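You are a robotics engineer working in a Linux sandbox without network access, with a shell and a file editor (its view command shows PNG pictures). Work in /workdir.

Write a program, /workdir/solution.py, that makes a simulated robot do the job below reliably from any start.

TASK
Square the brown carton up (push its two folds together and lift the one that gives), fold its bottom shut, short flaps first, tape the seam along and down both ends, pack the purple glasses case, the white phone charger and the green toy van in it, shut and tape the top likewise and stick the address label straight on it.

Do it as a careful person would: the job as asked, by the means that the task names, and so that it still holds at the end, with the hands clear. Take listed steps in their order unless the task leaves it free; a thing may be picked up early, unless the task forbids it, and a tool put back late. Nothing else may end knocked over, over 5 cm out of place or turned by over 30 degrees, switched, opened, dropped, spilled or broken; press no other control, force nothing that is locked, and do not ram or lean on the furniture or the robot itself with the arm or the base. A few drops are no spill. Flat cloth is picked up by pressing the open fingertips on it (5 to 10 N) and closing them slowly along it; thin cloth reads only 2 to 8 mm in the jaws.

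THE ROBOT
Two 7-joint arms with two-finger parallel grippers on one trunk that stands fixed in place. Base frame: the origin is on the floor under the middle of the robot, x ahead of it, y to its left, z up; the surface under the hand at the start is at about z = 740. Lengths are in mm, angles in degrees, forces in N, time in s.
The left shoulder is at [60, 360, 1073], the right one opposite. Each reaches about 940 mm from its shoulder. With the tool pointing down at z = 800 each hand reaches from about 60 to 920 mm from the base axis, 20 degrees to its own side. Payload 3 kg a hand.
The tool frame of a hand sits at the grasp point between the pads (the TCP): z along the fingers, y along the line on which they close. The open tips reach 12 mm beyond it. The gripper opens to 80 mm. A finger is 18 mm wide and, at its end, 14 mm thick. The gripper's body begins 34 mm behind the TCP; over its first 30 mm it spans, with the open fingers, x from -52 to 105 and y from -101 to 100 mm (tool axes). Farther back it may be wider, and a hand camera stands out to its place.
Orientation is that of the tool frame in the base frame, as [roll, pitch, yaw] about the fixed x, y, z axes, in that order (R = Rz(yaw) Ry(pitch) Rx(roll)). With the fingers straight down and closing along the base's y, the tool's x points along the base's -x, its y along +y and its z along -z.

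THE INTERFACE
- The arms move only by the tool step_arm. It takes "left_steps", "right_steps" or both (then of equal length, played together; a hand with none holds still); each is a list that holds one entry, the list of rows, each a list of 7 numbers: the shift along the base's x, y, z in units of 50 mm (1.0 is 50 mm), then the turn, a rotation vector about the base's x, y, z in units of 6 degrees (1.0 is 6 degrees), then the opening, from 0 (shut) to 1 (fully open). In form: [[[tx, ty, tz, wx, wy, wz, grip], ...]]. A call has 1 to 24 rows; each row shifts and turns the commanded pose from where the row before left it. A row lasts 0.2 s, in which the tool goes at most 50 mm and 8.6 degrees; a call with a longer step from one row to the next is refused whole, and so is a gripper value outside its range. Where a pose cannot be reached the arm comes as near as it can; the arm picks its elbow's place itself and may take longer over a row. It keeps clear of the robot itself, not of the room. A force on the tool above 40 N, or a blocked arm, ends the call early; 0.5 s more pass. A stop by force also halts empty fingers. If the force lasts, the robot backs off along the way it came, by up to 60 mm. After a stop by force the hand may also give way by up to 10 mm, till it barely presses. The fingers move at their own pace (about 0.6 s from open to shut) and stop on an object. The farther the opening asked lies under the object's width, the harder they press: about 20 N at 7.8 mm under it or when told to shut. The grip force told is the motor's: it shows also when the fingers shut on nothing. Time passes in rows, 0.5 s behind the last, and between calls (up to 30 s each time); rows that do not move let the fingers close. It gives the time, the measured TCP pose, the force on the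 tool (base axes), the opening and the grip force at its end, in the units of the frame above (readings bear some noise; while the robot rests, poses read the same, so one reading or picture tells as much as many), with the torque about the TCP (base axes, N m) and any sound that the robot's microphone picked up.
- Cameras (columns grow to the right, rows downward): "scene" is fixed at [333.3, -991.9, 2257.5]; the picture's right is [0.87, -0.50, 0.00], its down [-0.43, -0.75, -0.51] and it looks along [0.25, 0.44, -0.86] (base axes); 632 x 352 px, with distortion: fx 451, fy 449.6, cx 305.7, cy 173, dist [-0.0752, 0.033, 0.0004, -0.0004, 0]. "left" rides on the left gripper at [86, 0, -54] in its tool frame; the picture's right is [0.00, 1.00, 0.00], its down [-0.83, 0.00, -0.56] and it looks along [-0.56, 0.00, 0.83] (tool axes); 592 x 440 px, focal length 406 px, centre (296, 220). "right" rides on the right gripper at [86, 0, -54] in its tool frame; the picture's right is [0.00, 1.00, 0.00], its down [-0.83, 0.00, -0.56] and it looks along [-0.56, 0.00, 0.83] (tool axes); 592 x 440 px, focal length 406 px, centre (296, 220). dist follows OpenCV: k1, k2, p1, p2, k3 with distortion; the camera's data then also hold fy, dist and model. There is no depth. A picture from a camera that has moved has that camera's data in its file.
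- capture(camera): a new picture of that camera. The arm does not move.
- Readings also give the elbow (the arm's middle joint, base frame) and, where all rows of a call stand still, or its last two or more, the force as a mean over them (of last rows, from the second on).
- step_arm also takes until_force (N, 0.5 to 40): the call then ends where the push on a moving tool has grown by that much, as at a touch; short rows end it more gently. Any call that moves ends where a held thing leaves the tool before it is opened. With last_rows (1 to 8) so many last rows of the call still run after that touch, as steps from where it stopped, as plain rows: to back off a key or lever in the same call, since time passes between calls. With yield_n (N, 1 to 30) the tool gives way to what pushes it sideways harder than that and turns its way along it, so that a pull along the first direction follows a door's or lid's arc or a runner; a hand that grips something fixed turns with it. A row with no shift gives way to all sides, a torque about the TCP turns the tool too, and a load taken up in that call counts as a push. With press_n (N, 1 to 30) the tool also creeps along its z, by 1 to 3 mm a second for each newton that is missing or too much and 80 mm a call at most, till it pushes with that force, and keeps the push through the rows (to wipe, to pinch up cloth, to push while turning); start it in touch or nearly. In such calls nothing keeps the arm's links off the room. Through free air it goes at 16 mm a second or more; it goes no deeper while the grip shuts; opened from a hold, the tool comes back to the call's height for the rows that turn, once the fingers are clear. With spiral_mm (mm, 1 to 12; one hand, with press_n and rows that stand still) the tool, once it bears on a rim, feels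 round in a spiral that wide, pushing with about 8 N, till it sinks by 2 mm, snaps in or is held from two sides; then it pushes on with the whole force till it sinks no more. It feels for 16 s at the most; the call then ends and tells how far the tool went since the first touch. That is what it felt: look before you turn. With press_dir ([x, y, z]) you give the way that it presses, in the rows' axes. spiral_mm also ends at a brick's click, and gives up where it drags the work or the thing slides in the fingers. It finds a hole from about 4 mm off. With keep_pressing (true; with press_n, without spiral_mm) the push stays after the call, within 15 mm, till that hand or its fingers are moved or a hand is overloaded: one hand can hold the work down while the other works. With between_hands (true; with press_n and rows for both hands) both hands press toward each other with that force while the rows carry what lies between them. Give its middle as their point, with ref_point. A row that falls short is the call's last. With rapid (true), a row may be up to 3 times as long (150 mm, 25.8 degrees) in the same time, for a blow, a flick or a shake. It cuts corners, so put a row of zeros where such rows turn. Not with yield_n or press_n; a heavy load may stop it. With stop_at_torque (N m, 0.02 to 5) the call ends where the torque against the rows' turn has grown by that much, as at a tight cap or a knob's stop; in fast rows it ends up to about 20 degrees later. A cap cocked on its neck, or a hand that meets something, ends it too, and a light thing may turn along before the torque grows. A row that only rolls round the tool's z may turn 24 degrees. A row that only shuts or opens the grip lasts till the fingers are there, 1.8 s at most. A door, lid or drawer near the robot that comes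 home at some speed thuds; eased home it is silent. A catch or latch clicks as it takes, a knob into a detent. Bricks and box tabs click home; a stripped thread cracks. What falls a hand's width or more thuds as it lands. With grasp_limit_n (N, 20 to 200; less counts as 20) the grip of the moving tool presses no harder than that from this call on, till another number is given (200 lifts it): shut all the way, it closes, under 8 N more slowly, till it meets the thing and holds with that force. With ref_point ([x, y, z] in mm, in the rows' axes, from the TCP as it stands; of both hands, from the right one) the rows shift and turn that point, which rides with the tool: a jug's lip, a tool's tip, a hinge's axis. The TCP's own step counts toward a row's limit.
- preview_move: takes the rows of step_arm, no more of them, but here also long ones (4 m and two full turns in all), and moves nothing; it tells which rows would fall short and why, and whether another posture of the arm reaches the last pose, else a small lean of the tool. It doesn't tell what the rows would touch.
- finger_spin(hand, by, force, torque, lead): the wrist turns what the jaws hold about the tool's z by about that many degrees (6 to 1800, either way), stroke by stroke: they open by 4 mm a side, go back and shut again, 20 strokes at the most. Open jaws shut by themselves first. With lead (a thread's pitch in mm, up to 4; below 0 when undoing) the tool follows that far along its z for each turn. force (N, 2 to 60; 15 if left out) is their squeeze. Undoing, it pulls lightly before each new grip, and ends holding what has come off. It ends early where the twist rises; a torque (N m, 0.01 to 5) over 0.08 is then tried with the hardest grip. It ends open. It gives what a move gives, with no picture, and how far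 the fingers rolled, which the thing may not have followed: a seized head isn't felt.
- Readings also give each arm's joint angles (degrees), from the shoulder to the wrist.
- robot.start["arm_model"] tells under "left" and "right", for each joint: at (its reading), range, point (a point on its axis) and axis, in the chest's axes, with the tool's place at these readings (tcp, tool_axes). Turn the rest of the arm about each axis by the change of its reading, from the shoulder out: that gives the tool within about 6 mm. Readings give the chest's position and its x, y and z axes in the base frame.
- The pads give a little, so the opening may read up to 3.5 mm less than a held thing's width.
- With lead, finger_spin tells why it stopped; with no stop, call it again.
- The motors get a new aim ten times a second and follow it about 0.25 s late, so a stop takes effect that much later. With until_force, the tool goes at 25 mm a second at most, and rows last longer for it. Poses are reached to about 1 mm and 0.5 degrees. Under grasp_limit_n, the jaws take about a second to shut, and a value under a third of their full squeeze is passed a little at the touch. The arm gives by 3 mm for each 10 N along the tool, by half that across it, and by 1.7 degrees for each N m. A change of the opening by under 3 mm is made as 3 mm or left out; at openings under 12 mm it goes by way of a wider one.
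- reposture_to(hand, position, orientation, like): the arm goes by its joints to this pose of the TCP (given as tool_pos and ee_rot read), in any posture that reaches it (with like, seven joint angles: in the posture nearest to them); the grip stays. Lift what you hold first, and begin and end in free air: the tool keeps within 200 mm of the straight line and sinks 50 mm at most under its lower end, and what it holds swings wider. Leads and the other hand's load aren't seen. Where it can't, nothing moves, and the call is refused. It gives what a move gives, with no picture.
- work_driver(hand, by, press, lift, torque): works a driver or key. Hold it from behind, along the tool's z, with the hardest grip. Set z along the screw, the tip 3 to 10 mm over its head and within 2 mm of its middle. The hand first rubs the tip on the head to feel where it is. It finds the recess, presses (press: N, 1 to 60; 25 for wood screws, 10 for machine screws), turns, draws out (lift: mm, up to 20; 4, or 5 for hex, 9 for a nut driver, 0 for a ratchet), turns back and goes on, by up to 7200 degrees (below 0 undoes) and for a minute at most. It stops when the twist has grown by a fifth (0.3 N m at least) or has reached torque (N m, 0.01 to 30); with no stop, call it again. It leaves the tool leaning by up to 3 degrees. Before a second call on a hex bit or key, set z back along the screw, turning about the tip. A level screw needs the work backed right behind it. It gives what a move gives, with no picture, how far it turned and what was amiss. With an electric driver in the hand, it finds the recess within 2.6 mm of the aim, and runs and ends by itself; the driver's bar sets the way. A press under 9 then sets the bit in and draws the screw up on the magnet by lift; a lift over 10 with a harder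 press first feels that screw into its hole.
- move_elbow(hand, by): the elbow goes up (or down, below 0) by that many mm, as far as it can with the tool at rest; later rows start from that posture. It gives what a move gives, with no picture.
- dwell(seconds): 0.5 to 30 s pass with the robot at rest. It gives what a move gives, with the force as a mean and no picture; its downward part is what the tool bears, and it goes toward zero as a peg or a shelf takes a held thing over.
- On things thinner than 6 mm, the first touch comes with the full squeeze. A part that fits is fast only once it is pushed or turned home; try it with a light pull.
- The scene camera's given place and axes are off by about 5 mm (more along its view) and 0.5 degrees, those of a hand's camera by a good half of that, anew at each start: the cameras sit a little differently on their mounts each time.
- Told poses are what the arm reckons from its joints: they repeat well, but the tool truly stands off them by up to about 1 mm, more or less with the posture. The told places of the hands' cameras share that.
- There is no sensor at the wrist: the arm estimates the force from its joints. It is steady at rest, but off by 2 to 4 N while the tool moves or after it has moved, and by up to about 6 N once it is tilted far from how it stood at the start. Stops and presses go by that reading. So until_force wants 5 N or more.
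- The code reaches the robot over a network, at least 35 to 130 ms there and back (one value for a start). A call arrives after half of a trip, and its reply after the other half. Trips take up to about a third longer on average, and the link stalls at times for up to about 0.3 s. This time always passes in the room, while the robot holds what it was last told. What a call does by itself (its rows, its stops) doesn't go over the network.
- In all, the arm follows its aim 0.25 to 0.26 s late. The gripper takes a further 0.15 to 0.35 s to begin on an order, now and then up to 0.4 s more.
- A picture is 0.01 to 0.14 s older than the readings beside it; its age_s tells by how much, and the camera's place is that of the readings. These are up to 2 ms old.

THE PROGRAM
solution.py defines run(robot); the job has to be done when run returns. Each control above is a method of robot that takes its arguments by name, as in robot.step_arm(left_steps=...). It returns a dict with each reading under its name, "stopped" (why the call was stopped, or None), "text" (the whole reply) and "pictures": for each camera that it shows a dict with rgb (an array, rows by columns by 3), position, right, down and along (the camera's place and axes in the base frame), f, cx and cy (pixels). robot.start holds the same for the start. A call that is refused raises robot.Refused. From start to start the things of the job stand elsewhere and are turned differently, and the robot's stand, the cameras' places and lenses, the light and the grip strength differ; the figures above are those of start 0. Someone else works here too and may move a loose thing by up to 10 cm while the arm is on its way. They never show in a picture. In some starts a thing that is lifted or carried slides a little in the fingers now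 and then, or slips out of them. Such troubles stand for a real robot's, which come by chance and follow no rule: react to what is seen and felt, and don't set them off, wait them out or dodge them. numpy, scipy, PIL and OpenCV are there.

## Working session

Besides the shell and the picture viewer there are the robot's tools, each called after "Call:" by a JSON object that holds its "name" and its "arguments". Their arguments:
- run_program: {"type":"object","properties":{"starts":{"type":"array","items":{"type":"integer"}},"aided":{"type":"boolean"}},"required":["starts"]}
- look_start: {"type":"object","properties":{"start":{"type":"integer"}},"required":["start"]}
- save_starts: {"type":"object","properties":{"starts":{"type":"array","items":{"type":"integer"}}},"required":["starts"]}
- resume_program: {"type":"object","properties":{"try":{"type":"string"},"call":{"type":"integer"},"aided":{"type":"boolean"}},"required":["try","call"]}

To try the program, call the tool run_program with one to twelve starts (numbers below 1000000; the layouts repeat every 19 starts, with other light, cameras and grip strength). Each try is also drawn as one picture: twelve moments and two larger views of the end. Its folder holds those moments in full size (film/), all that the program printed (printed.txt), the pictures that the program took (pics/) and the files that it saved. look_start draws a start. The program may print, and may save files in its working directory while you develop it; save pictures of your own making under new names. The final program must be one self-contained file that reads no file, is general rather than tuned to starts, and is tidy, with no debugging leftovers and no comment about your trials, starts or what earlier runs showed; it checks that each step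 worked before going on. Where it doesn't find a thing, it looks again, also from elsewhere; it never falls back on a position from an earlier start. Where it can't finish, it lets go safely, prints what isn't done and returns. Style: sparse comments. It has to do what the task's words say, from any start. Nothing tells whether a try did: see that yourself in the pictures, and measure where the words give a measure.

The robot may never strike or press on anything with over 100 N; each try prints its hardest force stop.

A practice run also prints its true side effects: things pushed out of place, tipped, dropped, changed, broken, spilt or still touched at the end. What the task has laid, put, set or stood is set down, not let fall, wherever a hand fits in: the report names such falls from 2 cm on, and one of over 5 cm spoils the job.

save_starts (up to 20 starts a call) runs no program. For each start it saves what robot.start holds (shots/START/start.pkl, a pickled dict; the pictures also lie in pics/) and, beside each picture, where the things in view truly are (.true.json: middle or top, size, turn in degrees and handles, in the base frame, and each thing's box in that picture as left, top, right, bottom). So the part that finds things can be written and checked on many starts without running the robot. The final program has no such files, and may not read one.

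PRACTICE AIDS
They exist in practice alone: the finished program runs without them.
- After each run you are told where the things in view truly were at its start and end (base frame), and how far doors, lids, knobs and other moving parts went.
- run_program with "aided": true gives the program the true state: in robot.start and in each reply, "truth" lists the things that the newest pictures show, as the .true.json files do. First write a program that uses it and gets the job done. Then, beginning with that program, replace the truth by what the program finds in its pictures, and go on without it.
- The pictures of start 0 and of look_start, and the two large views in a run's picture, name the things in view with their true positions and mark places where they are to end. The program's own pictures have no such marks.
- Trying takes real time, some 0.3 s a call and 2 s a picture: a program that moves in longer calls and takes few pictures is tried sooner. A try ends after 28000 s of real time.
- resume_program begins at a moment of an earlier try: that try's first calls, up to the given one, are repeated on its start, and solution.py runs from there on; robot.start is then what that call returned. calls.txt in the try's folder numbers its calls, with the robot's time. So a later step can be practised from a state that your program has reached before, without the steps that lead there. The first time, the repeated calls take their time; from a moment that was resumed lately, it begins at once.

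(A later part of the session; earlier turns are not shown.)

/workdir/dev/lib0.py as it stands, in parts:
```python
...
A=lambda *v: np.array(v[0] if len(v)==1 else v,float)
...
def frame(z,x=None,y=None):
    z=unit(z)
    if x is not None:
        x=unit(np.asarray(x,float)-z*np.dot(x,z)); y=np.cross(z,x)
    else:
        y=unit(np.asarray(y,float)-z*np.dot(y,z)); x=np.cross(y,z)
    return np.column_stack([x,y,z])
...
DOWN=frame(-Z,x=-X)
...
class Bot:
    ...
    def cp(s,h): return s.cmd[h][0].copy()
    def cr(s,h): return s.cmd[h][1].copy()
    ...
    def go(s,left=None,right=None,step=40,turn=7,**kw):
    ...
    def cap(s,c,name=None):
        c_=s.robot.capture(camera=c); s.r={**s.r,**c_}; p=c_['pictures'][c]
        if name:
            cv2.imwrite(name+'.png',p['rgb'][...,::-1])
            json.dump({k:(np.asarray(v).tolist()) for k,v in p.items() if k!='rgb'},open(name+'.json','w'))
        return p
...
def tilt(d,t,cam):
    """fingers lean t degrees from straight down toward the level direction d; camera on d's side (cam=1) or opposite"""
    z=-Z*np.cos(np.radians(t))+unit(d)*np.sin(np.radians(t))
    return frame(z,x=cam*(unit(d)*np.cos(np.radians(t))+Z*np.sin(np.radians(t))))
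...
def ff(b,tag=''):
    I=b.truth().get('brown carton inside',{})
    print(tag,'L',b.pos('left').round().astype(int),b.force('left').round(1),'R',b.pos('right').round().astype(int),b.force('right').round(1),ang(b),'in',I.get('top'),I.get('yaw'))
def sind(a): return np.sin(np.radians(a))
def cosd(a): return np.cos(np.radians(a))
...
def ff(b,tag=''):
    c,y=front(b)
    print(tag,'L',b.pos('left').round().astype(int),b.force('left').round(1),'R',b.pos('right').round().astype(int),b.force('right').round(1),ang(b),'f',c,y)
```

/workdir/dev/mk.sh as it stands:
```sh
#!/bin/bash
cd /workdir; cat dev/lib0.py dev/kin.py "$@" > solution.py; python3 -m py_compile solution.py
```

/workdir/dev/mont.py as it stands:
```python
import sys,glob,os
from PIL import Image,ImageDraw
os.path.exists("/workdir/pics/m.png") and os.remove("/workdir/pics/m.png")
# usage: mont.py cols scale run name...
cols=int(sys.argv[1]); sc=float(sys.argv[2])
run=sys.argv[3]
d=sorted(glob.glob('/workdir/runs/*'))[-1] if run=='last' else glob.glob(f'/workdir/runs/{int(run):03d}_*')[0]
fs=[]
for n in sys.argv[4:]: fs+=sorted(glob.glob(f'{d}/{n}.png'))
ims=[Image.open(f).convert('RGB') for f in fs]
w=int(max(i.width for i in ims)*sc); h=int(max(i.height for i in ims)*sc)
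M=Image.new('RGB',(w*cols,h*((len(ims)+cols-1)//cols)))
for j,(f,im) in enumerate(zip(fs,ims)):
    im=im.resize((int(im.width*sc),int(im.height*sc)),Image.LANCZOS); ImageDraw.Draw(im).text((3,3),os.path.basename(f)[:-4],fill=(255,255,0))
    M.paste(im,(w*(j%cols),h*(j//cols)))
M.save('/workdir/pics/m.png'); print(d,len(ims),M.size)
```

View /workdir/pics/m.png

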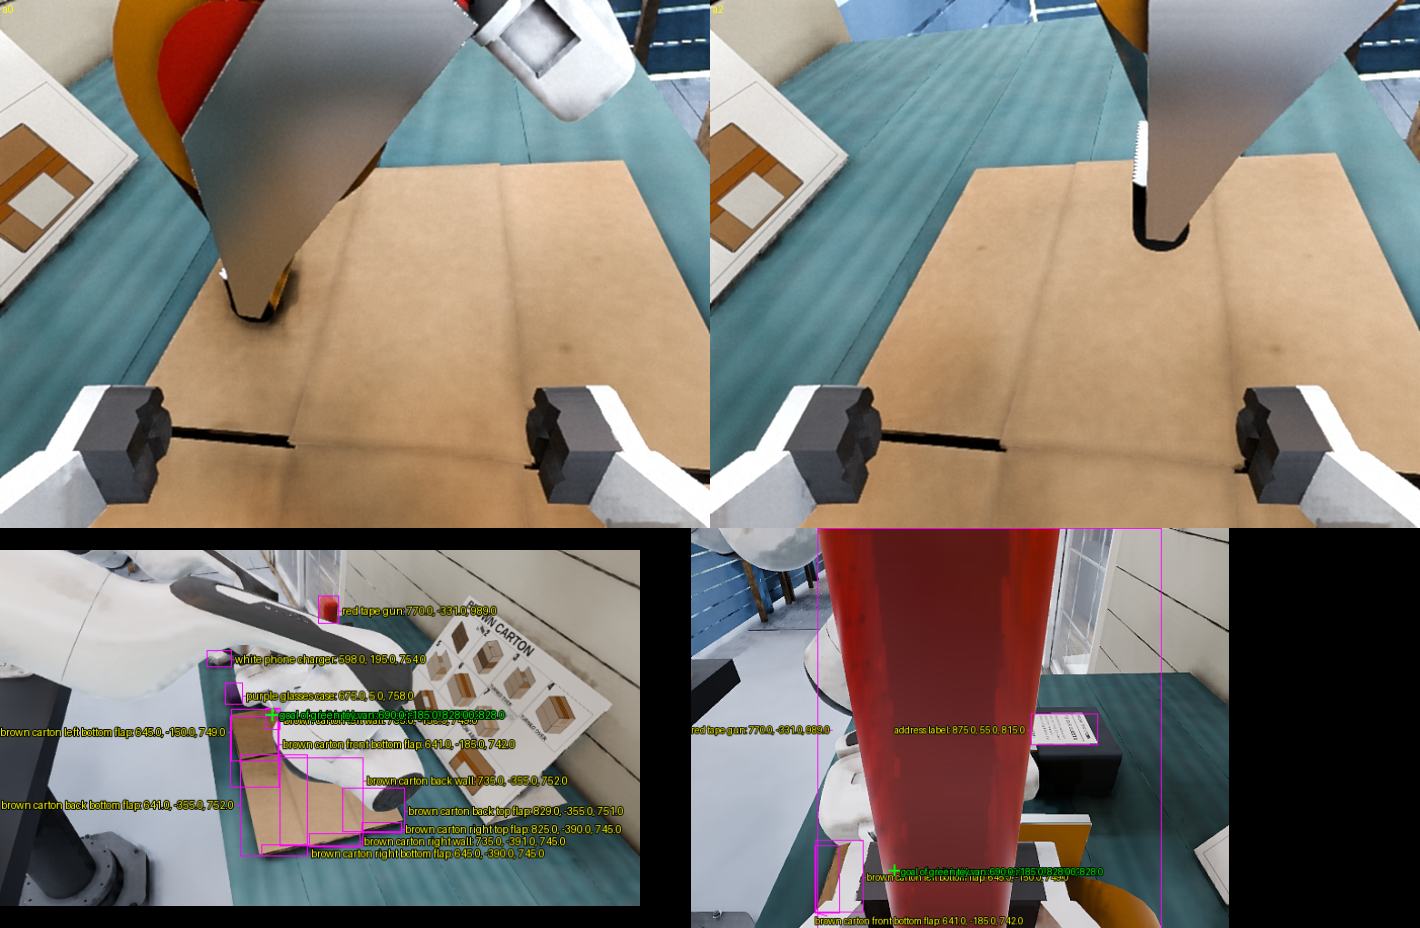

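```bash
cd /workdir
cat > dev/st.py <<'E'
HB=922.5
def on_flap(hinge,out,g,r=66,gap=None):
    d=Z*cosd(g)+out*sind(g)
    return hinge+r*d,frame(-d,x=-X),gap
def walls(C,th,z,dx=0):
    d=-85*(X*cosd(th)+Y*sind(th))
    return A(C[0]+dx,C[1],z)-d+1.75*Y,A(C[0]+dx,C[1],z)+d-1.75*Y
def both(b,W,**k): return b.go(left=[w[0] for w in W],right=[w[1] for w in W],**k)
def stand_up(b,F,th,C1):
    u,w=-Y,X
    H=F+(170*cosd(th)+110)*u+(170*sind(th)+2)*Z-50*w
    def ori(a): return frame(w*cosd(a)-Z*sind(a),x=u)
    a=45; R=ori(a); m=-w*sind(a)-Z*cosd(a)
    p=H-72*w-14*Z-25*m
    b.go(right=[(p-50*w+80*Z,R,50),(p-45*w,)])
    b.go(right=[(p,)],step=10)
    b.go(right=[(H-72*R[:,2],R,0,5),(None,None,0,3)],step=10); ff(b,'pinch')
    end=A(700,H[1]+30,0); W=[]
    for r in (20,45,60,75,90):
        R=ori(max(r,a)); h=H*(1-r/90)+end*r/90; h[2]=742+185*sind(r)+66*cosd(r)+(8 if r<90 else 25)
        W.append((h-70*R[:,2],R))
    b.go(right=W,step=20,turn=5); ff(b,'up')
    l,r=walls(C1,29,HB+3.5,10)
    b.go(right=[(A(r[0],r[1]-60,1020),frame(-Z,x=-Y)),(r+94*Z,DOWN)],step=20,turn=5); ff(b,'turned')
    b.go(right=[(r+50*Z,)],step=5,until_force=6); ff(b,'down')
    b.go(right=[(None,None,14,4),(r+66*Z,),(None,None,0,5)],step=5); ff(b,'regrip')
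def square(b,C1,C):
    def at(C,th,g,dz=0,gap=None):
        l,r=walls(C,th,HB+3.5+dz,10); return on_flap(l,Y,g,gap=gap),on_flap(r,-Y,g,gap=gap)
    l=walls(C1,28,HB+3.5,10)[0]; R=on_flap(l,Y,8)[1]
    b.go(left=[(l+130*Z+20*Y,R,50),(l+66*Z,)],step=30); b.go(left=[(None,None,0,6)]); ff(b,'front')
    W=[at(C1,28,10,2)]+[at(C1+(C-C1)*min(1,(t-28)/62),t,18,4) for t in (40,55,70,90,105,120,133)]
    both(b,W,step=12,turn=4); ff(b,'133')
    both(b,[at(C,t,18,4) for t in (120,105,90)]+[at(C,90,18,0)],step=12,turn=4); ff(b,'90')
    both(b,[at(C,90,g) for g in (30,42,55,45,34)],step=12,turn=4); ff(b,'splay')
def shut(b,C,H):
    O=A(C[0],C[1],H); RS=frame(-Z,x=-Y)
    b.go(right=[(None,None,25,3),(b.cp('right')-50*b.cr('right')[:,2],None,25)],step=15)
    def tip(s,a,r):
        d=Z*cosd(a)-s*X*sind(a); n=s*X*cosd(a)+Z*sind(a)
        return O+s*121.75*X+20*Y+r*d+1.75*n+s*X*(14 if a<=90 else -14)+12*Z
    arc=[(-12,75),(0,74),(20,72),(40,70),(60,69),(75,68),(90,68),(100,40),(112,40),(125,40)]
    for s in (-1,1):
        b.go(right=[(O+A(s*150,-60,125),RS,0),(tip(s,-12,75)+30*Z,),(tip(s,-12,75),)])
        b.go(right=[(tip(s,*x),) for x in arc],step=12); ff(b,'short')
        b.go(right=[(tip(s,*x),) for x in arc[:2:-1]]+[(O+A(s*95,-20,125),)],step=20); ff(b,'rest')
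    b.go(right=[(O+A(0,-62,125),RS,80),(O+A(0,-62,65),)]); b.go(right=[(O+A(0,-62,8),)],step=10); ff(b,'span'); b.cap('scene','a0')
    def push(s,a,r):
        d=Z*cosd(a)-s*Y*sind(a); n=s*Y*cosd(a)+Z*sind(a); R=tilt(-s*Y,30,-1)
        k=A(-9,0,12) if a<60 else A(9,0,12)
        return O+3.5*Z+s*86.75*Y+r*d+1.75*n-R@k,R,60
    arc=[(-42,76),(-25,76),(0,70),(20,64),(40,58),(59,56),(75,38),(90,38)]
    p=b.cp('left')-60*b.cr('left')[:,2]
    b.go(left=[(None,None,25,3),(p,None,25),(p+A(0,50,-10),push(1,-42,76)[1],60),push(1,-42,76)],step=20); ff(b,'off')
    b.go(left=[push(1,*x) for x in arc],step=10); ff(b,'F'); b.cap('scene','a1')
    b.go(left=[(b.cp('left')-3*Z,)])
    b.go(right=[(O+A(0,-62,110),),(O+A(0,-160,115),push(-1,0,0)[1],60),push(-1,-42,76)],step=20); ff(b,'off')
    b.go(right=[push(-1,*x) for x in arc],step=10); ff(b,'N'); b.cap('scene','a2')
    both(b,[(push(1,*x),push(-1,*x)) for x in [(75,38),(59,56),(40,66),(30,100)]],step=15); ff(b,'rest')
    b.go(right=[(O+A(0,-300,150),DOWN)],left=[(O+A(-80,60,130),DOWN,80)]); b.cap('scene','a3')
    b.go(left=[(O+A(-80,0,100),),(O+A(-80,0,17),)],step=10); ff(b,'hold')
    b.go(left=[(O+A(-80,0,11),)],step=3); ff(b,'hold'); b.cap('scene','a4')
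E
cat > dev/e1.py <<'E'
def run(robot):
    b=Bot(robot); ff(b)
    C1=A(620,-160,0); C=A(650,-120,0)
    stand_up(b,A(735,-65,743.5),20.4,C1); square(b,C1,C); shut(b,C,HB)
E
dev/mk.sh dev/st.py dev/e1.py; sed -n 10,16p runs/016_start9/calls.txt
```

```text
10 27.6 s step_arm
11 30.2 s step_arm
12 34.0 s step_arm
13 35.8 s step_arm
14 39.1 s step_arm
15 43.7 s step_arm
16 45.3 s step_arm
```

Call:
{"name": "resume_program", "arguments": {"try": "016_start9", "call": 14, "aided": true}}

```text
start 9: the program ran to its end; ended at 129 s after 37 calls; force stops 2, the hardest at 61 N; side effects: post carton left bottom is still touched; post carton front bottom is still touched; picture: runs/024_start9/film.png
truly, at the start (base frame, mm): brown carton middle [735.0, -185.0, 742.0], turned -90.0 degrees; purple glasses case middle [675.0, 5.0, 758.0], turned 2.0 degrees; brown carton inside top [690.0, -185.0, 828.0], turned -90.0 degrees; white phone charger middle [598.0, 195.0, 754.0], turned 123.0 degrees; green toy van middle [699.0, 145.0, 759.0], turned -99.0 degrees; address label middle [875.0, 55.0, 815.0], turned -90.0 degrees; brown carton back bottom flap middle [641.0, -355.0, 752.0], turned to 0.0 degrees (shut 90.0, open 0.0); brown carton right bottom flap middle [645.0, -390.0, 745.0], turned to -0.0 degrees (shut 90.0, open 0.0); brown carton back wall middle [735.0, -355.0, 752.0], turned to 178.0 degrees (shut 90.0, open 0.0); brown carton right wall middle [735.0, -391.0, 745.0], turned to 2.0 degrees (shut 90.0, open 0.0); brown carton front bottom flap middle [641.0, -185.0, 742.0], turned to 0.0 degrees (shut 90.0, open 0.0); brown carton left bottom flap middle [645.0, -150.0, 749.0], turned to 0.0 degrees (shut 90.0,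 open 0.0); brown carton back top flap middle [829.0, -355.0, 752.0], turned to 0.0 degrees (shut 90.0, open 0.0); brown carton right top flap middle [825.0, -390.0, 745.0], turned to -0.0 degrees (shut 90.0, open 0.0); red tape gun middle [749.0, -596.0, 769.0], turned 10.0 degrees; brown carton left wall middle [735.0, -150.0, 749.0], turned to 2.0 degrees (shut 90.0, open 0.0)
truly, at the end (base frame, mm): brown carton middle [707.0, -168.0, 872.0], turned -122.0 degrees; purple glasses case middle [660.0, 270.0, 758.0], turned 2.0 degrees; white phone charger middle [598.0, 195.0, 754.0], turned 123.0 degrees; green toy van middle [699.0, 145.0, 759.0], turned -99.0 degrees; address label middle [875.0, 55.0, 815.0], turned -90.0 degrees; brown carton left bottom flap middle [755.0, -149.0, 963.0], turned to 14.2 degrees (shut 90.0, open 0.0); brown carton front bottom flap middle [676.0, -148.0, 949.0], turned to -50.5 degrees (shut 90.0, open 0.0); brown carton left wall middle [769.0, -152.0, 874.0], turned to 28.7 degrees (shut 90.0, open 0.0); brown carton front top flap middle [697.0, -162.0, 781.0], turned to -21.4 degrees (shut 90.0, open 0.0); brown carton left top flap middle [772.0, -154.0, 785.0], turned to 1.4 degrees (shut 90.0, open 0.0); brown carton right bottom flap middle [653.0, -354.0, 961.0], turned to 26.0 degrees (shut 90.0, open 0.0); brown carton right wall middle [638.0, -355.0, 874.0], turned to 28.7 degrees (shut 90.0, open 0.0); brown carton back bottom flap middle [712.0, -347.0, 967.0], turned to -24.5 degrees (shut 90.0, open 0.0); brown carton back wall middle [700.0, -340.0, 876.0], turned to 151.3 degrees (shut 90.0, open 0.0); brown carton right top flap middle [640.0, -357.0, 784.0], turned to -1.8 degrees (shut 90.0, open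 0.0); label feeder middle [901.0, 55.0, 777.0], turned -90.0 degrees
truly, parts that move: brown carton back bottom flap turns from 90 (shut) to 0 (open) degrees: 0 at the start, -33.6 to 0 on the way, -24.5 at the end; brown carton right bottom flap turns from 90 (shut) to 0 (open) degrees: -0 at the start, -0.3 to 78.7 on the way, 26 at the end; brown carton back wall turns from 90 (shut) to 0 (open) degrees: 178 at the start, 49.6 to 178 on the way, 151.3 at the end; brown carton right wall turns from 90 (shut) to 0 (open) degrees: 2 at the start, 2 to 130.4 on the way, 28.7 at the end; brown carton front bottom flap turns from 90 (shut) to 0 (open) degrees: 0 at the start, -50.5 to 0.2 on the way, -50.5 at the end; brown carton left bottom flap turns from 90 (shut) to 0 (open) degrees: 0 at the start, -1.4 to 20.3 on the way, 14.2 at the end; brown carton back top flap turns from 90 (shut) to 0 (open) degrees: 0 at the start, -0.9 to 3.7 on the way, 1.4 at the end; brown carton right top flap turns from 90 (shut) to 0 (open) degrees: -0 at the start, -2.8 to 1.2 on the way, -1.8 at the end
```

```bash
cd /workdir; dev/lg; cat $(ls -d runs/* | tail -1)/calls.txt | tail -1; python3 dev/mont.py 3 .75 last 'a*'
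```

```text
 L [ 559  197 1049] [-1.3  1.  -0.4] R [ 580 -296  948] [0.5 0.  2.2]  W=20.4 f [ 736. -185.  742.] -90.0
pinch L [ 559  197 1049] [-0.4 -0.4  0.7] R [ 634 -335  856] [-0.4 -1.   1.7] bbf=-15 ftf=2 ltf=-2 W=2.0 f [ 732. -177.  789.] -91.0
up L [ 559  197 1049] [ 0.1 -0.9 -0.3] R [ 700 -304 1022] [ 1.  -0.4  1.3] bbf=-3 W=29.1 f [ 617. -169.  898.] -90.0
turned L [ 559  197 1049] [ 0.   1.2 -1.3] R [ 556 -203 1020] [1.2 0.2 0.1] bbf=-3 W=28.9 f [ 692. -120.  898.] -180.0
   stopped: stopped in row 8 (right hand): the force on the tool changed by as much as was asked; the commanded pose now l
down L [ 559  197 1049] [-0.9  0.6 -0.4] R [ 556 -204  992] [0.  0.7 2.4]  W=26.8 f [ 697. -123.  876.] 180.0
regrip L [ 559  197 1049] [-0.9  0.4 -0.3] R [ 555 -202  991] [1.1 0.9 1.3]  W=26.5 f [ 698. -123.  876.] 180.0
front L [ 706 -117  992] [-0.2  0.   1.6] R [ 555 -202  992] [-0.9  0.3  2.3] fbf=-6 W=25.8 f [ 698. -125.  877.] -180.0
133 L [603 -35 993] [ 3.5 -2.7 -1.3] R [ 717 -204  991] [-1.7  2.2  0.9] bbf=-16 fbf=-17 W=130.4 f [595. -54. 880.] -179.0
90 L [660 -14 990] [-0.3 -4.4  0. ] R [ 661 -227  989] [1.  4.5 1.7] bbf=-17 fbf=-17 W=89.5 f [652. -34. 877.] 180.0
splay L [661   3 981] [-1.7 -1.9 -1.5] R [ 660 -243  981] [1.1 1.  4.2] bbf=-34 fbf=-34 W=88.8 f [653. -34. 876.] 180.0
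   stopped: stopped in row 18 (right hand): the force on the tool passed its limit at 54 N (the readings are from after th
short L [664   7 982] [ 2.4 -1.1  0.7] R [583 -97 951] [-0.2 -1.4  4.9] bbf=-24 fbf=-33 ftf=2 rbf=75 W=98.5 f [657. -30. 876.] -179.0
   stopped: stopped in row 3 (right hand): the force on the tool passed its limit at 61 N (the readings are from after the
rest L [665   8 982] [-2.2  0.8  3.5] R [584 -97 948] [-1.  -0.6  5. ] bbf=-24 fbf=-33 ftf=2 rbf=79 W=94.9 f [658. -28. 876.] -179.0
   note: ['right hand out of reach, approached as far as the arm can: row 3 (row 3: joint 4 at its end (1 is at the shoulder); short by 9.0 mm and 0.0 degrees)']
   stopped: reach
short L [665   8 982] [-0.5 -2.1  0.8] R [ 797 -101 1007] [ 0.1 -1.1  0.6] bbf=-24 fbf=-33 rbf=44 W=76.9 f [658. -29. 876.] -179.0
   note: ['right hand out of reach, approached as far as the arm can: row 1 (row 1: joint 4 at its end (1 is at the shoulder); short by 18.0 mm and 0.0 degrees)']
   stopped: reach
rest L [665   8 982] [-0.7 -2.1  0.5] R [ 796 -100 1005] [0.6 0.6 0.7] bbf=-24 fbf=-33 rbf=44 W=76.9 f [658. -29. 876.] -179.0
   note: ['right hand out of reach, approached as far as the arm can: row 1 (row 1: joint 4 at its end (1 is at the shoulder); short by 34.0 mm and 0.0 degrees)']
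   stopped: reach
   note: ['right hand out of reach, approached as far as the arm can: row 1 (row 1: joint 4 at its end (1 is at the shoulder); short by 9.0 mm and 0.0 degrees)']
   stopped: reach
span L [664   8 982] [-1.5 -1.6 -0.3] R [ 795 -101 1005] [ 1.8 -0.9  0.9] bbf=-24 fbf=-33 lbf=3 rbf=41 W=58.8 f [657. -29. 876.] -179.0
off L [650  32 986] [-0.6 -0.5 -1.2] R [ 795 -100 1005] [0.8 0.3 2.3] bbf=-24 fbf=-24 rbf=41 W=59.2 f [656. -25. 876.] -177.0
F L [657 -68 965] [ 0.7  9.9 34.4] R [ 795 -101 1005] [ 2.3 -2.8  1.4] bbf=-25 fbf=-9 ftf=-22 lbf=10 rbf=26 W=27.6 f [ 677. -117.  872.] -148.0
   note: ['right hand out of reach, approached as far as the arm can: row 1 (row 1: joint 4 at its end (1 is at the shoulder); short by 18.0 mm and 0.0 degrees)']
   stopped: reach
off L [657 -68 963] [-0.8 10.5 37.2] R [ 794 -101 1006] [ 2.8 -1.   0.6] bbf=-25 fbf=-9 ftf=-22 lbf=11 rbf=26 W=27.7 f [ 677. -117.  872.] -148.0
   note: ['right hand out of reach, approached as far as the arm can: row 1 (row 1: joint 4 at its end (1 is at the shoulder); short by 9.0 mm and 1.0 degrees)']
   stopped: reach
N L [653 -70 949] [-7.2  9.7 16.1] R [ 795 -104 1005] [ 4.9 -3.8  0.4] bbf=-24 btf=4 fbf=-36 ftf=-23 lbf=20 ltf=5 rbf=17 rtf=-3 W=12.0 f [ 707. -158.  873.] -141.0
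   note: ['right hand out of reach, approached as far as the arm can: row 1 (row 1: joint 4 at its end (1 is at the shoulder); short by 14.0 mm and 2.0 degrees)']
   stopped: reach
rest L [652 -70 950] [-7.2  9.2 16.6] R [ 795 -104 1005] [ 5.1 -3.5  1.3] bbf=-24 btf=4 fbf=-37 ftf=-23 lbf=20 ltf=5 rbf=16 W=11.5 f [ 708. -159.  873.] -141.0
   note: ['right hand out of reach, approached as far as the arm can: row 1 (row 1: joint 4 at its end (1 is at the shoulder); short by 23.0 mm and 6.0 degrees)']
   stopped: reach
   note: ['left hand out of reach, approached as far as the arm can: row 11 (row 11: the arm would meet the other arm; short by 10.0 mm and 0.0 degrees)']
   stopped: reach
hold L [ 584 -112 1005] [-1.8 -2.2 -1.9] R [ 794 -104 1006] [1.6 0.6 2.9] bbf=-24 fbf=-20 ftf=-10 lbf=7 rbf=30 W=39.3 f [ 673. -144.  876.] -132.0
hold L [ 570 -119  937] [-5.1  1.2  5.7] R [ 794 -104 1006] [3.7 0.  2.2] bbf=-24 fbf=-50 ftf=-21 lbf=14 rbf=26 rtf=-2 W=28.7 f [ 707. -168.  872.] -122.0
51 128.4 s capture
/workdir/runs/024_start9 5 (1422, 528)
```

```bash
cd /workdir; ls; ls dev; echo ------; cat dev/lib0.py; echo ------; cat dev/st.py; echo ------; cat dev/e1.py; echo -----; cat dev/mk.sh; cat dev/lg
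```

```text
__pycache__
dev
pics
runs
shots
solution.py
start0
e1.py
e2.py
kin.py
lg
lib0.py
mk.sh
mont.py
off.py
st.py
vis0.py
------
import numpy as np, cv2, json
from scipy.spatial.transform import Rotation as Rot

A=lambda *v: np.array(v[0] if len(v)==1 else v,float)
def unit(v): v=np.asarray(v,float); return v/np.linalg.norm(v)
def rot(axis,deg): return Rot.from_rotvec(unit(axis)*np.radians(deg)).as_matrix()
def frame(z,x=None,y=None):
    z=unit(z)
    if x is not None:
        x=unit(np.asarray(x,float)-z*np.dot(x,z)); y=np.cross(z,x)
    else:
        y=unit(np.asarray(y,float)-z*np.dot(y,z)); x=np.cross(y,z)
    return np.column_stack([x,y,z])
X,Y,Z=np.eye(3)
DOWN=frame(-Z,x=-X)
np.set_printoptions(precision=1,suppress=True,linewidth=200)

class Bot:
    def __init__(s,robot):
        s.robot=robot; s.r=robot.start
        s.grip={h:s.r[h+'_finger_gap']/80 for h in('left','right')}
        for h in s.grip:
            if s.r[h+'_grasp_force']>5: s.grip[h]=0
        s.cmd={}; s.sync()
    def sync(s,*hs):
        for h in hs or('left','right'): s.cmd[h]=(s.pos(h),s.ori(h))
    def cp(s,h): return s.cmd[h][0].copy()
    def cr(s,h): return s.cmd[h][1].copy()
    def pos(s,h): return A(s.r[h+'_tool_pos'])
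    def ori(s,h): return Rot.from_euler('xyz',s.r[h+'_ee_rot'],degrees=True).as_matrix()
    def force(s,h): return A(s.r[h+'_ft_force'])
    def rows(s,h,way,step=40,turn=7):
        p,R=s.cmd[h]; g=s.grip[h]; out=[]
        for w in way:
            q=p if w[0] is None else A(w[0]); Q=R if len(w)<2 or w[1] is None else w[1]
            g2=g if len(w)<3 or w[2] is None else w[2]/80
            rv=np.degrees(Rot.from_matrix(Q@R.T).as_rotvec())
            n=max(1,int(np.ceil(max(np.linalg.norm(q-p)/step,np.linalg.norm(rv)/turn))))
            if len(w)>3: n=max(n,w[3])
            for i in range(n): out.append([*((q-p)/n/50),*(rv/n/6),float(np.clip(g2,0,1))])
            p,R,g=q,Q,g2
        s.cmd[h]=(p,R)
        return [[float(x) for x in r] for r in out]
    def go(s,left=None,right=None,step=40,turn=7,**kw):
        if left is not None and right is not None and len(left)==len(right):
            rows={'left':[],'right':[]}
            for l,r in zip(left,right):
                keep=dict(s.cmd); n=max(len(s.rows('left',[l],step,turn)),len(s.rows('right',[r],step,turn))); s.cmd=keep
                for h,w in(('left',l),('right',r)):
                    w=(list(w)+[None]*3)[:3]
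                    if w[2] is None and rows[h]: w[2]=rows[h][-1][6]*80
                    rows[h]+=s.rows(h,[(*w,n)],step,turn)
        else: rows={h:s.rows(h,w,step,turn) for h,w in(('left',left),('right',right)) if w is not None}
        n=max(len(r) for r in rows.values())
        for h,r in rows.items(): r+= [[0]*6+[r[-1][6]]]*(n-len(r))
        for i in range(0,n,24):
            s.r=s.robot.step_arm(**{h+'_steps':[r[i:i+24]] for h,r in rows.items()},**kw)
            for h,r in rows.items(): s.grip[h]=r[i:i+24][-1][6]
            odd=[l for l in s.r['text'].split('\n') if l and not l.startswith(('left_','right_','right j','left j','chest','clock','stopped','stops so far'))]
            if odd: print('   note:',odd)
            why=s.r['stopped'] or ('reach' if any('out of reach' in l for l in odd) else None)
            if why:
                print('   stopped:',why[:110]); s.sync(); return why
    def mv(s,h,p=None,R=None,g=None,**kw): return s.go(**{h:[(p,R,g)]},**kw)
    def st(s,tag=''):
        print(tag,'t=%.1f'%s.r['clock'],*[f"{h[0]}: {s.pos(h)} {A(s.r[h+'_ee_rot'])} F{s.force(h)} gap {s.r[h+'_finger_gap']} gf {s.r[h+'_grasp_force']}" for h in('left','right')],sep=' | ')
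    def cap(s,c,name=None):
        c_=s.robot.capture(camera=c); s.r={**s.r,**c_}; p=c_['pictures'][c]
        if name:
            cv2.imwrite(name+'.png',p['rgb'][...,::-1])
            json.dump({k:(np.asarray(v).tolist()) for k,v in p.items() if k!='rgb'},open(name+'.json','w'))
        return p
    def truth(s):
        t=s.r.get('truth') or []
        if isinstance(t,dict): t=t['things']
        return {x['name']:x for x in t}
    def repost(s,h,p,R,like=None):
        kw={} if like is None else {'like':[float(x) for x in like]}
        s.r=s.robot.reposture_to(hand=h,position=[float(x) for x in p],orientation=[float(x) for x in Rot.from_matrix(R).as_euler('xyz',degrees=True)],**kw); s.cmd[h]=(A(p),R)
CAM_P=A(86,0,-54); CAM_R=np.column_stack([[0,1,0],[-.8274,0,-.5615],[-.5615,0,.8274]])
def look_pose(target,along,dist,right=Y):
    along=unit(along); r=unit(A(right)-along*np.dot(right,along)); d=np.cross(along,r)
    R=np.column_stack([r,d,along])@np.linalg.inv(CAM_R)
    R=Rot.from_matrix(R).as_matrix()
    return A(target)-along*dist-R@CAM_P,R
def hinges(b):
    T=b.truth()
    return ' '.join(''.join(w[0] for w in n.split()[2:])+'=%g'%t['now'] for n,t in sorted(T.items()) if 'now' in t)+(' in%s yaw%g'%(T['brown carton inside']['top'],T['brown carton inside']['yaw']) if 'brown carton inside' in T else '')
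def fs(b,tag=''): print(tag,'L',b.pos('left'),b.force('left'),'R',b.pos('right'),b.force('right'),hinges(b))
def tilt(d,t,cam):
    """fingers lean t degrees from straight down toward the level direction d; camera on d's side (cam=1) or opposite"""
    z=-Z*np.cos(np.radians(t))+unit(d)*np.sin(np.radians(t))
    return frame(z,x=cam*(unit(d)*np.cos(np.radians(t))+Z*np.sin(np.radians(t))))
def print(*a,**k):
    import builtins
    with open('log.txt','a') as f: builtins.print(*a,**k,file=f)
def wall(b):
    T=b.truth()
    for n in('left','right'):
        if f'brown carton {n} wall' in T: return T[f'brown carton {n} wall']['now']
    if 'brown carton back wall' in T: return 180-T['brown carton back wall']['now']

def ang(b,*names):
    T=b.truth(); return ' '.join(''.join(w[0] for w in n.split()[2:])+'=%.0f'%t['now'] for n,t in sorted(T.items()) if 'now' in t and 'flap' in n and abs(t['now'])>1.5)+' W=%s'%wall(b)
def ff(b,tag=''):
    I=b.truth().get('brown carton inside',{})
    print(tag,'L',b.pos('left').round().astype(int),b.force('left').round(1),'R',b.pos('right').round().astype(int),b.force('right').round(1),ang(b),'in',I.get('top'),I.get('yaw'))
def sind(a): return np.sin(np.radians(a))
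def cosd(a): return np.cos(np.radians(a))
def front(b):
    T=b.truth()
    if 'brown carton' in T: return A(T['brown carton']['centre']),T['brown carton']['yaw']
    for n in ('front bottom flap','front top flap'):
        if 'brown carton '+n in T:
            t=T['brown carton '+n]; a=A(t['axis'])*(-1 if 'bottom' in n else 1); return A(t['pivot']),np.degrees(np.arctan2(a[1],a[0]))
    return None,None
def ff(b,tag=''):
    c,y=front(b)
    print(tag,'L',b.pos('left').round().astype(int),b.force('left').round(1),'R',b.pos('right').round().astype(int),b.force('right').round(1),ang(b),'f',c,y)
------
HB=922.5
def on_flap(hinge,out,g,r=66,gap=None):
    d=Z*cosd(g)+out*sind(g)
    return hinge+r*d,frame(-d,x=-X),gap
def walls(C,th,z,dx=0):
    d=-85*(X*cosd(th)+Y*sind(th))
    return A(C[0]+dx,C[1],z)-d+1.75*Y,A(C[0]+dx,C[1],z)+d-1.75*Y
def both(b,W,**k): return b.go(left=[w[0] for w in W],right=[w[1] for w in W],**k)
def stand_up(b,F,th,C1):
    u,w=-Y,X
    H=F+(170*cosd(th)+110)*u+(170*sind(th)+2)*Z-50*w
    def ori(a): return frame(w*cosd(a)-Z*sind(a),x=u)
    a=45; R=ori(a); m=-w*sind(a)-Z*cosd(a)
    p=H-72*w-14*Z-25*m
    b.go(right=[(p-50*w+80*Z,R,50),(p-45*w,)])
    b.go(right=[(p,)],step=10)
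    b.go(right=[(H-72*R[:,2],R,0,5),(None,None,0,3)],step=10); ff(b,'pinch')
    end=A(700,H[1]+30,0); W=[]
    for r in (20,45,60,75,90):
        R=ori(max(r,a)); h=H*(1-r/90)+end*r/90; h[2]=742+185*sind(r)+66*cosd(r)+(8 if r<90 else 25)
        W.append((h-70*R[:,2],R))
    b.go(right=W,step=20,turn=5); ff(b,'up')
    l,r=walls(C1,29,HB+3.5,10)
    b.go(right=[(A(r[0],r[1]-60,1020),frame(-Z,x=-Y)),(r+94*Z,DOWN)],step=20,turn=5); ff(b,'turned')
    b.go(right=[(r+50*Z,)],step=5,until_force=6); ff(b,'down')
    b.go(right=[(None,None,14,4),(r+66*Z,),(None,None,0,5)],step=5); ff(b,'regrip')
def square(b,C1,C):
    def at(C,th,g,dz=0,gap=None):
        l,r=walls(C,th,HB+3.5+dz,10); return on_flap(l,Y,g,gap=gap),on_flap(r,-Y,g,gap=gap)
    l=walls(C1,28,HB+3.5,10)[0]; R=on_flap(l,Y,8)[1]
    b.go(left=[(l+130*Z+20*Y,R,50),(l+66*Z,)],step=30); b.go(left=[(None,None,0,6)]); ff(b,'front')
    W=[at(C1,28,10,2)]+[at(C1+(C-C1)*min(1,(t-28)/62),t,18,4) for t in (40,55,70,90,105,120,133)]
    both(b,W,step=12,turn=4); ff(b,'133')
    both(b,[at(C,t,18,4) for t in (120,105,90)]+[at(C,90,18,0)],step=12,turn=4); ff(b,'90')
    both(b,[at(C,90,g) for g in (30,42,55,45,34)],step=12,turn=4); ff(b,'splay')
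def shut(b,C,H):
    O=A(C[0],C[1],H); RS=frame(-Z,x=-Y)
    b.go(right=[(None,None,25,3),(b.cp('right')-50*b.cr('right')[:,2],None,25)],step=15)
    def tip(s,a,r):
        d=Z*cosd(a)-s*X*sind(a); n=s*X*cosd(a)+Z*sind(a)
        return O+s*121.75*X+20*Y+r*d+1.75*n+s*X*(14 if a<=90 else -14)+12*Z
    arc=[(-12,75),(0,74),(20,72),(40,70),(60,69),(75,68),(90,68),(100,40),(112,40),(125,40)]
    for s in (-1,1):
        b.go(right=[(O+A(s*150,-60,125),RS,0),(tip(s,-12,75)+30*Z,),(tip(s,-12,75),)])
        b.go(right=[(tip(s,*x),) for x in arc],step=12); ff(b,'short')
        b.go(right=[(tip(s,*x),) for x in arc[:2:-1]]+[(O+A(s*95,-20,125),)],step=20); ff(b,'rest')
    b.go(right=[(O+A(0,-62,125),RS,80),(O+A(0,-62,65),)]); b.go(right=[(O+A(0,-62,8),)],step=10); ff(b,'span'); b.cap('scene','a0')
    def push(s,a,r):
        d=Z*cosd(a)-s*Y*sind(a); n=s*Y*cosd(a)+Z*sind(a); R=tilt(-s*Y,30,-1)
        k=A(-9,0,12) if a<60 else A(9,0,12)
        return O+3.5*Z+s*86.75*Y+r*d+1.75*n-R@k,R,60
    arc=[(-42,76),(-25,76),(0,70),(20,64),(40,58),(59,56),(75,38),(90,38)]
    p=b.cp('left')-60*b.cr('left')[:,2]
    b.go(left=[(None,None,25,3),(p,None,25),(p+A(0,50,-10),push(1,-42,76)[1],60),push(1,-42,76)],step=20); ff(b,'off')
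    b.go(left=[push(1,*x) for x in arc],step=10); ff(b,'F'); b.cap('scene','a1')
    b.go(left=[(b.cp('left')-3*Z,)])
    b.go(right=[(O+A(0,-62,110),),(O+A(0,-160,115),push(-1,0,0)[1],60),push(-1,-42,76)],step=20); ff(b,'off')
    b.go(right=[push(-1,*x) for x in arc],step=10); ff(b,'N'); b.cap('scene','a2')
    both(b,[(push(1,*x),push(-1,*x)) for x in [(75,38),(59,56),(40,66),(30,100)]],step=15); ff(b,'rest')
    b.go(right=[(O+A(0,-300,150),DOWN)],left=[(O+A(-80,60,130),DOWN,80)]); b.cap('scene','a3')
    b.go(left=[(O+A(-80,0,100),),(O+A(-80,0,17),)],step=10); ff(b,'hold')
    b.go(left=[(O+A(-80,0,11),)],step=3); ff(b,'hold'); b.cap('scene','a4')
------
def run(robot):
    b=Bot(robot); ff(b)
    C1=A(620,-160,0); C=A(650,-120,0)
    stand_up(b,A(735,-65,743.5),20.4,C1); square(b,C1,C); shut(b,C,HB)
-----
#!/bin/bash
cd /workdir; cat dev/lib0.py dev/kin.py "$@" > solution.py; python3 -m py_compile solution.py
#!/bin/bash
d=$(ls -d /workdir/runs/* | tail -1); cat $d/log.txt
```

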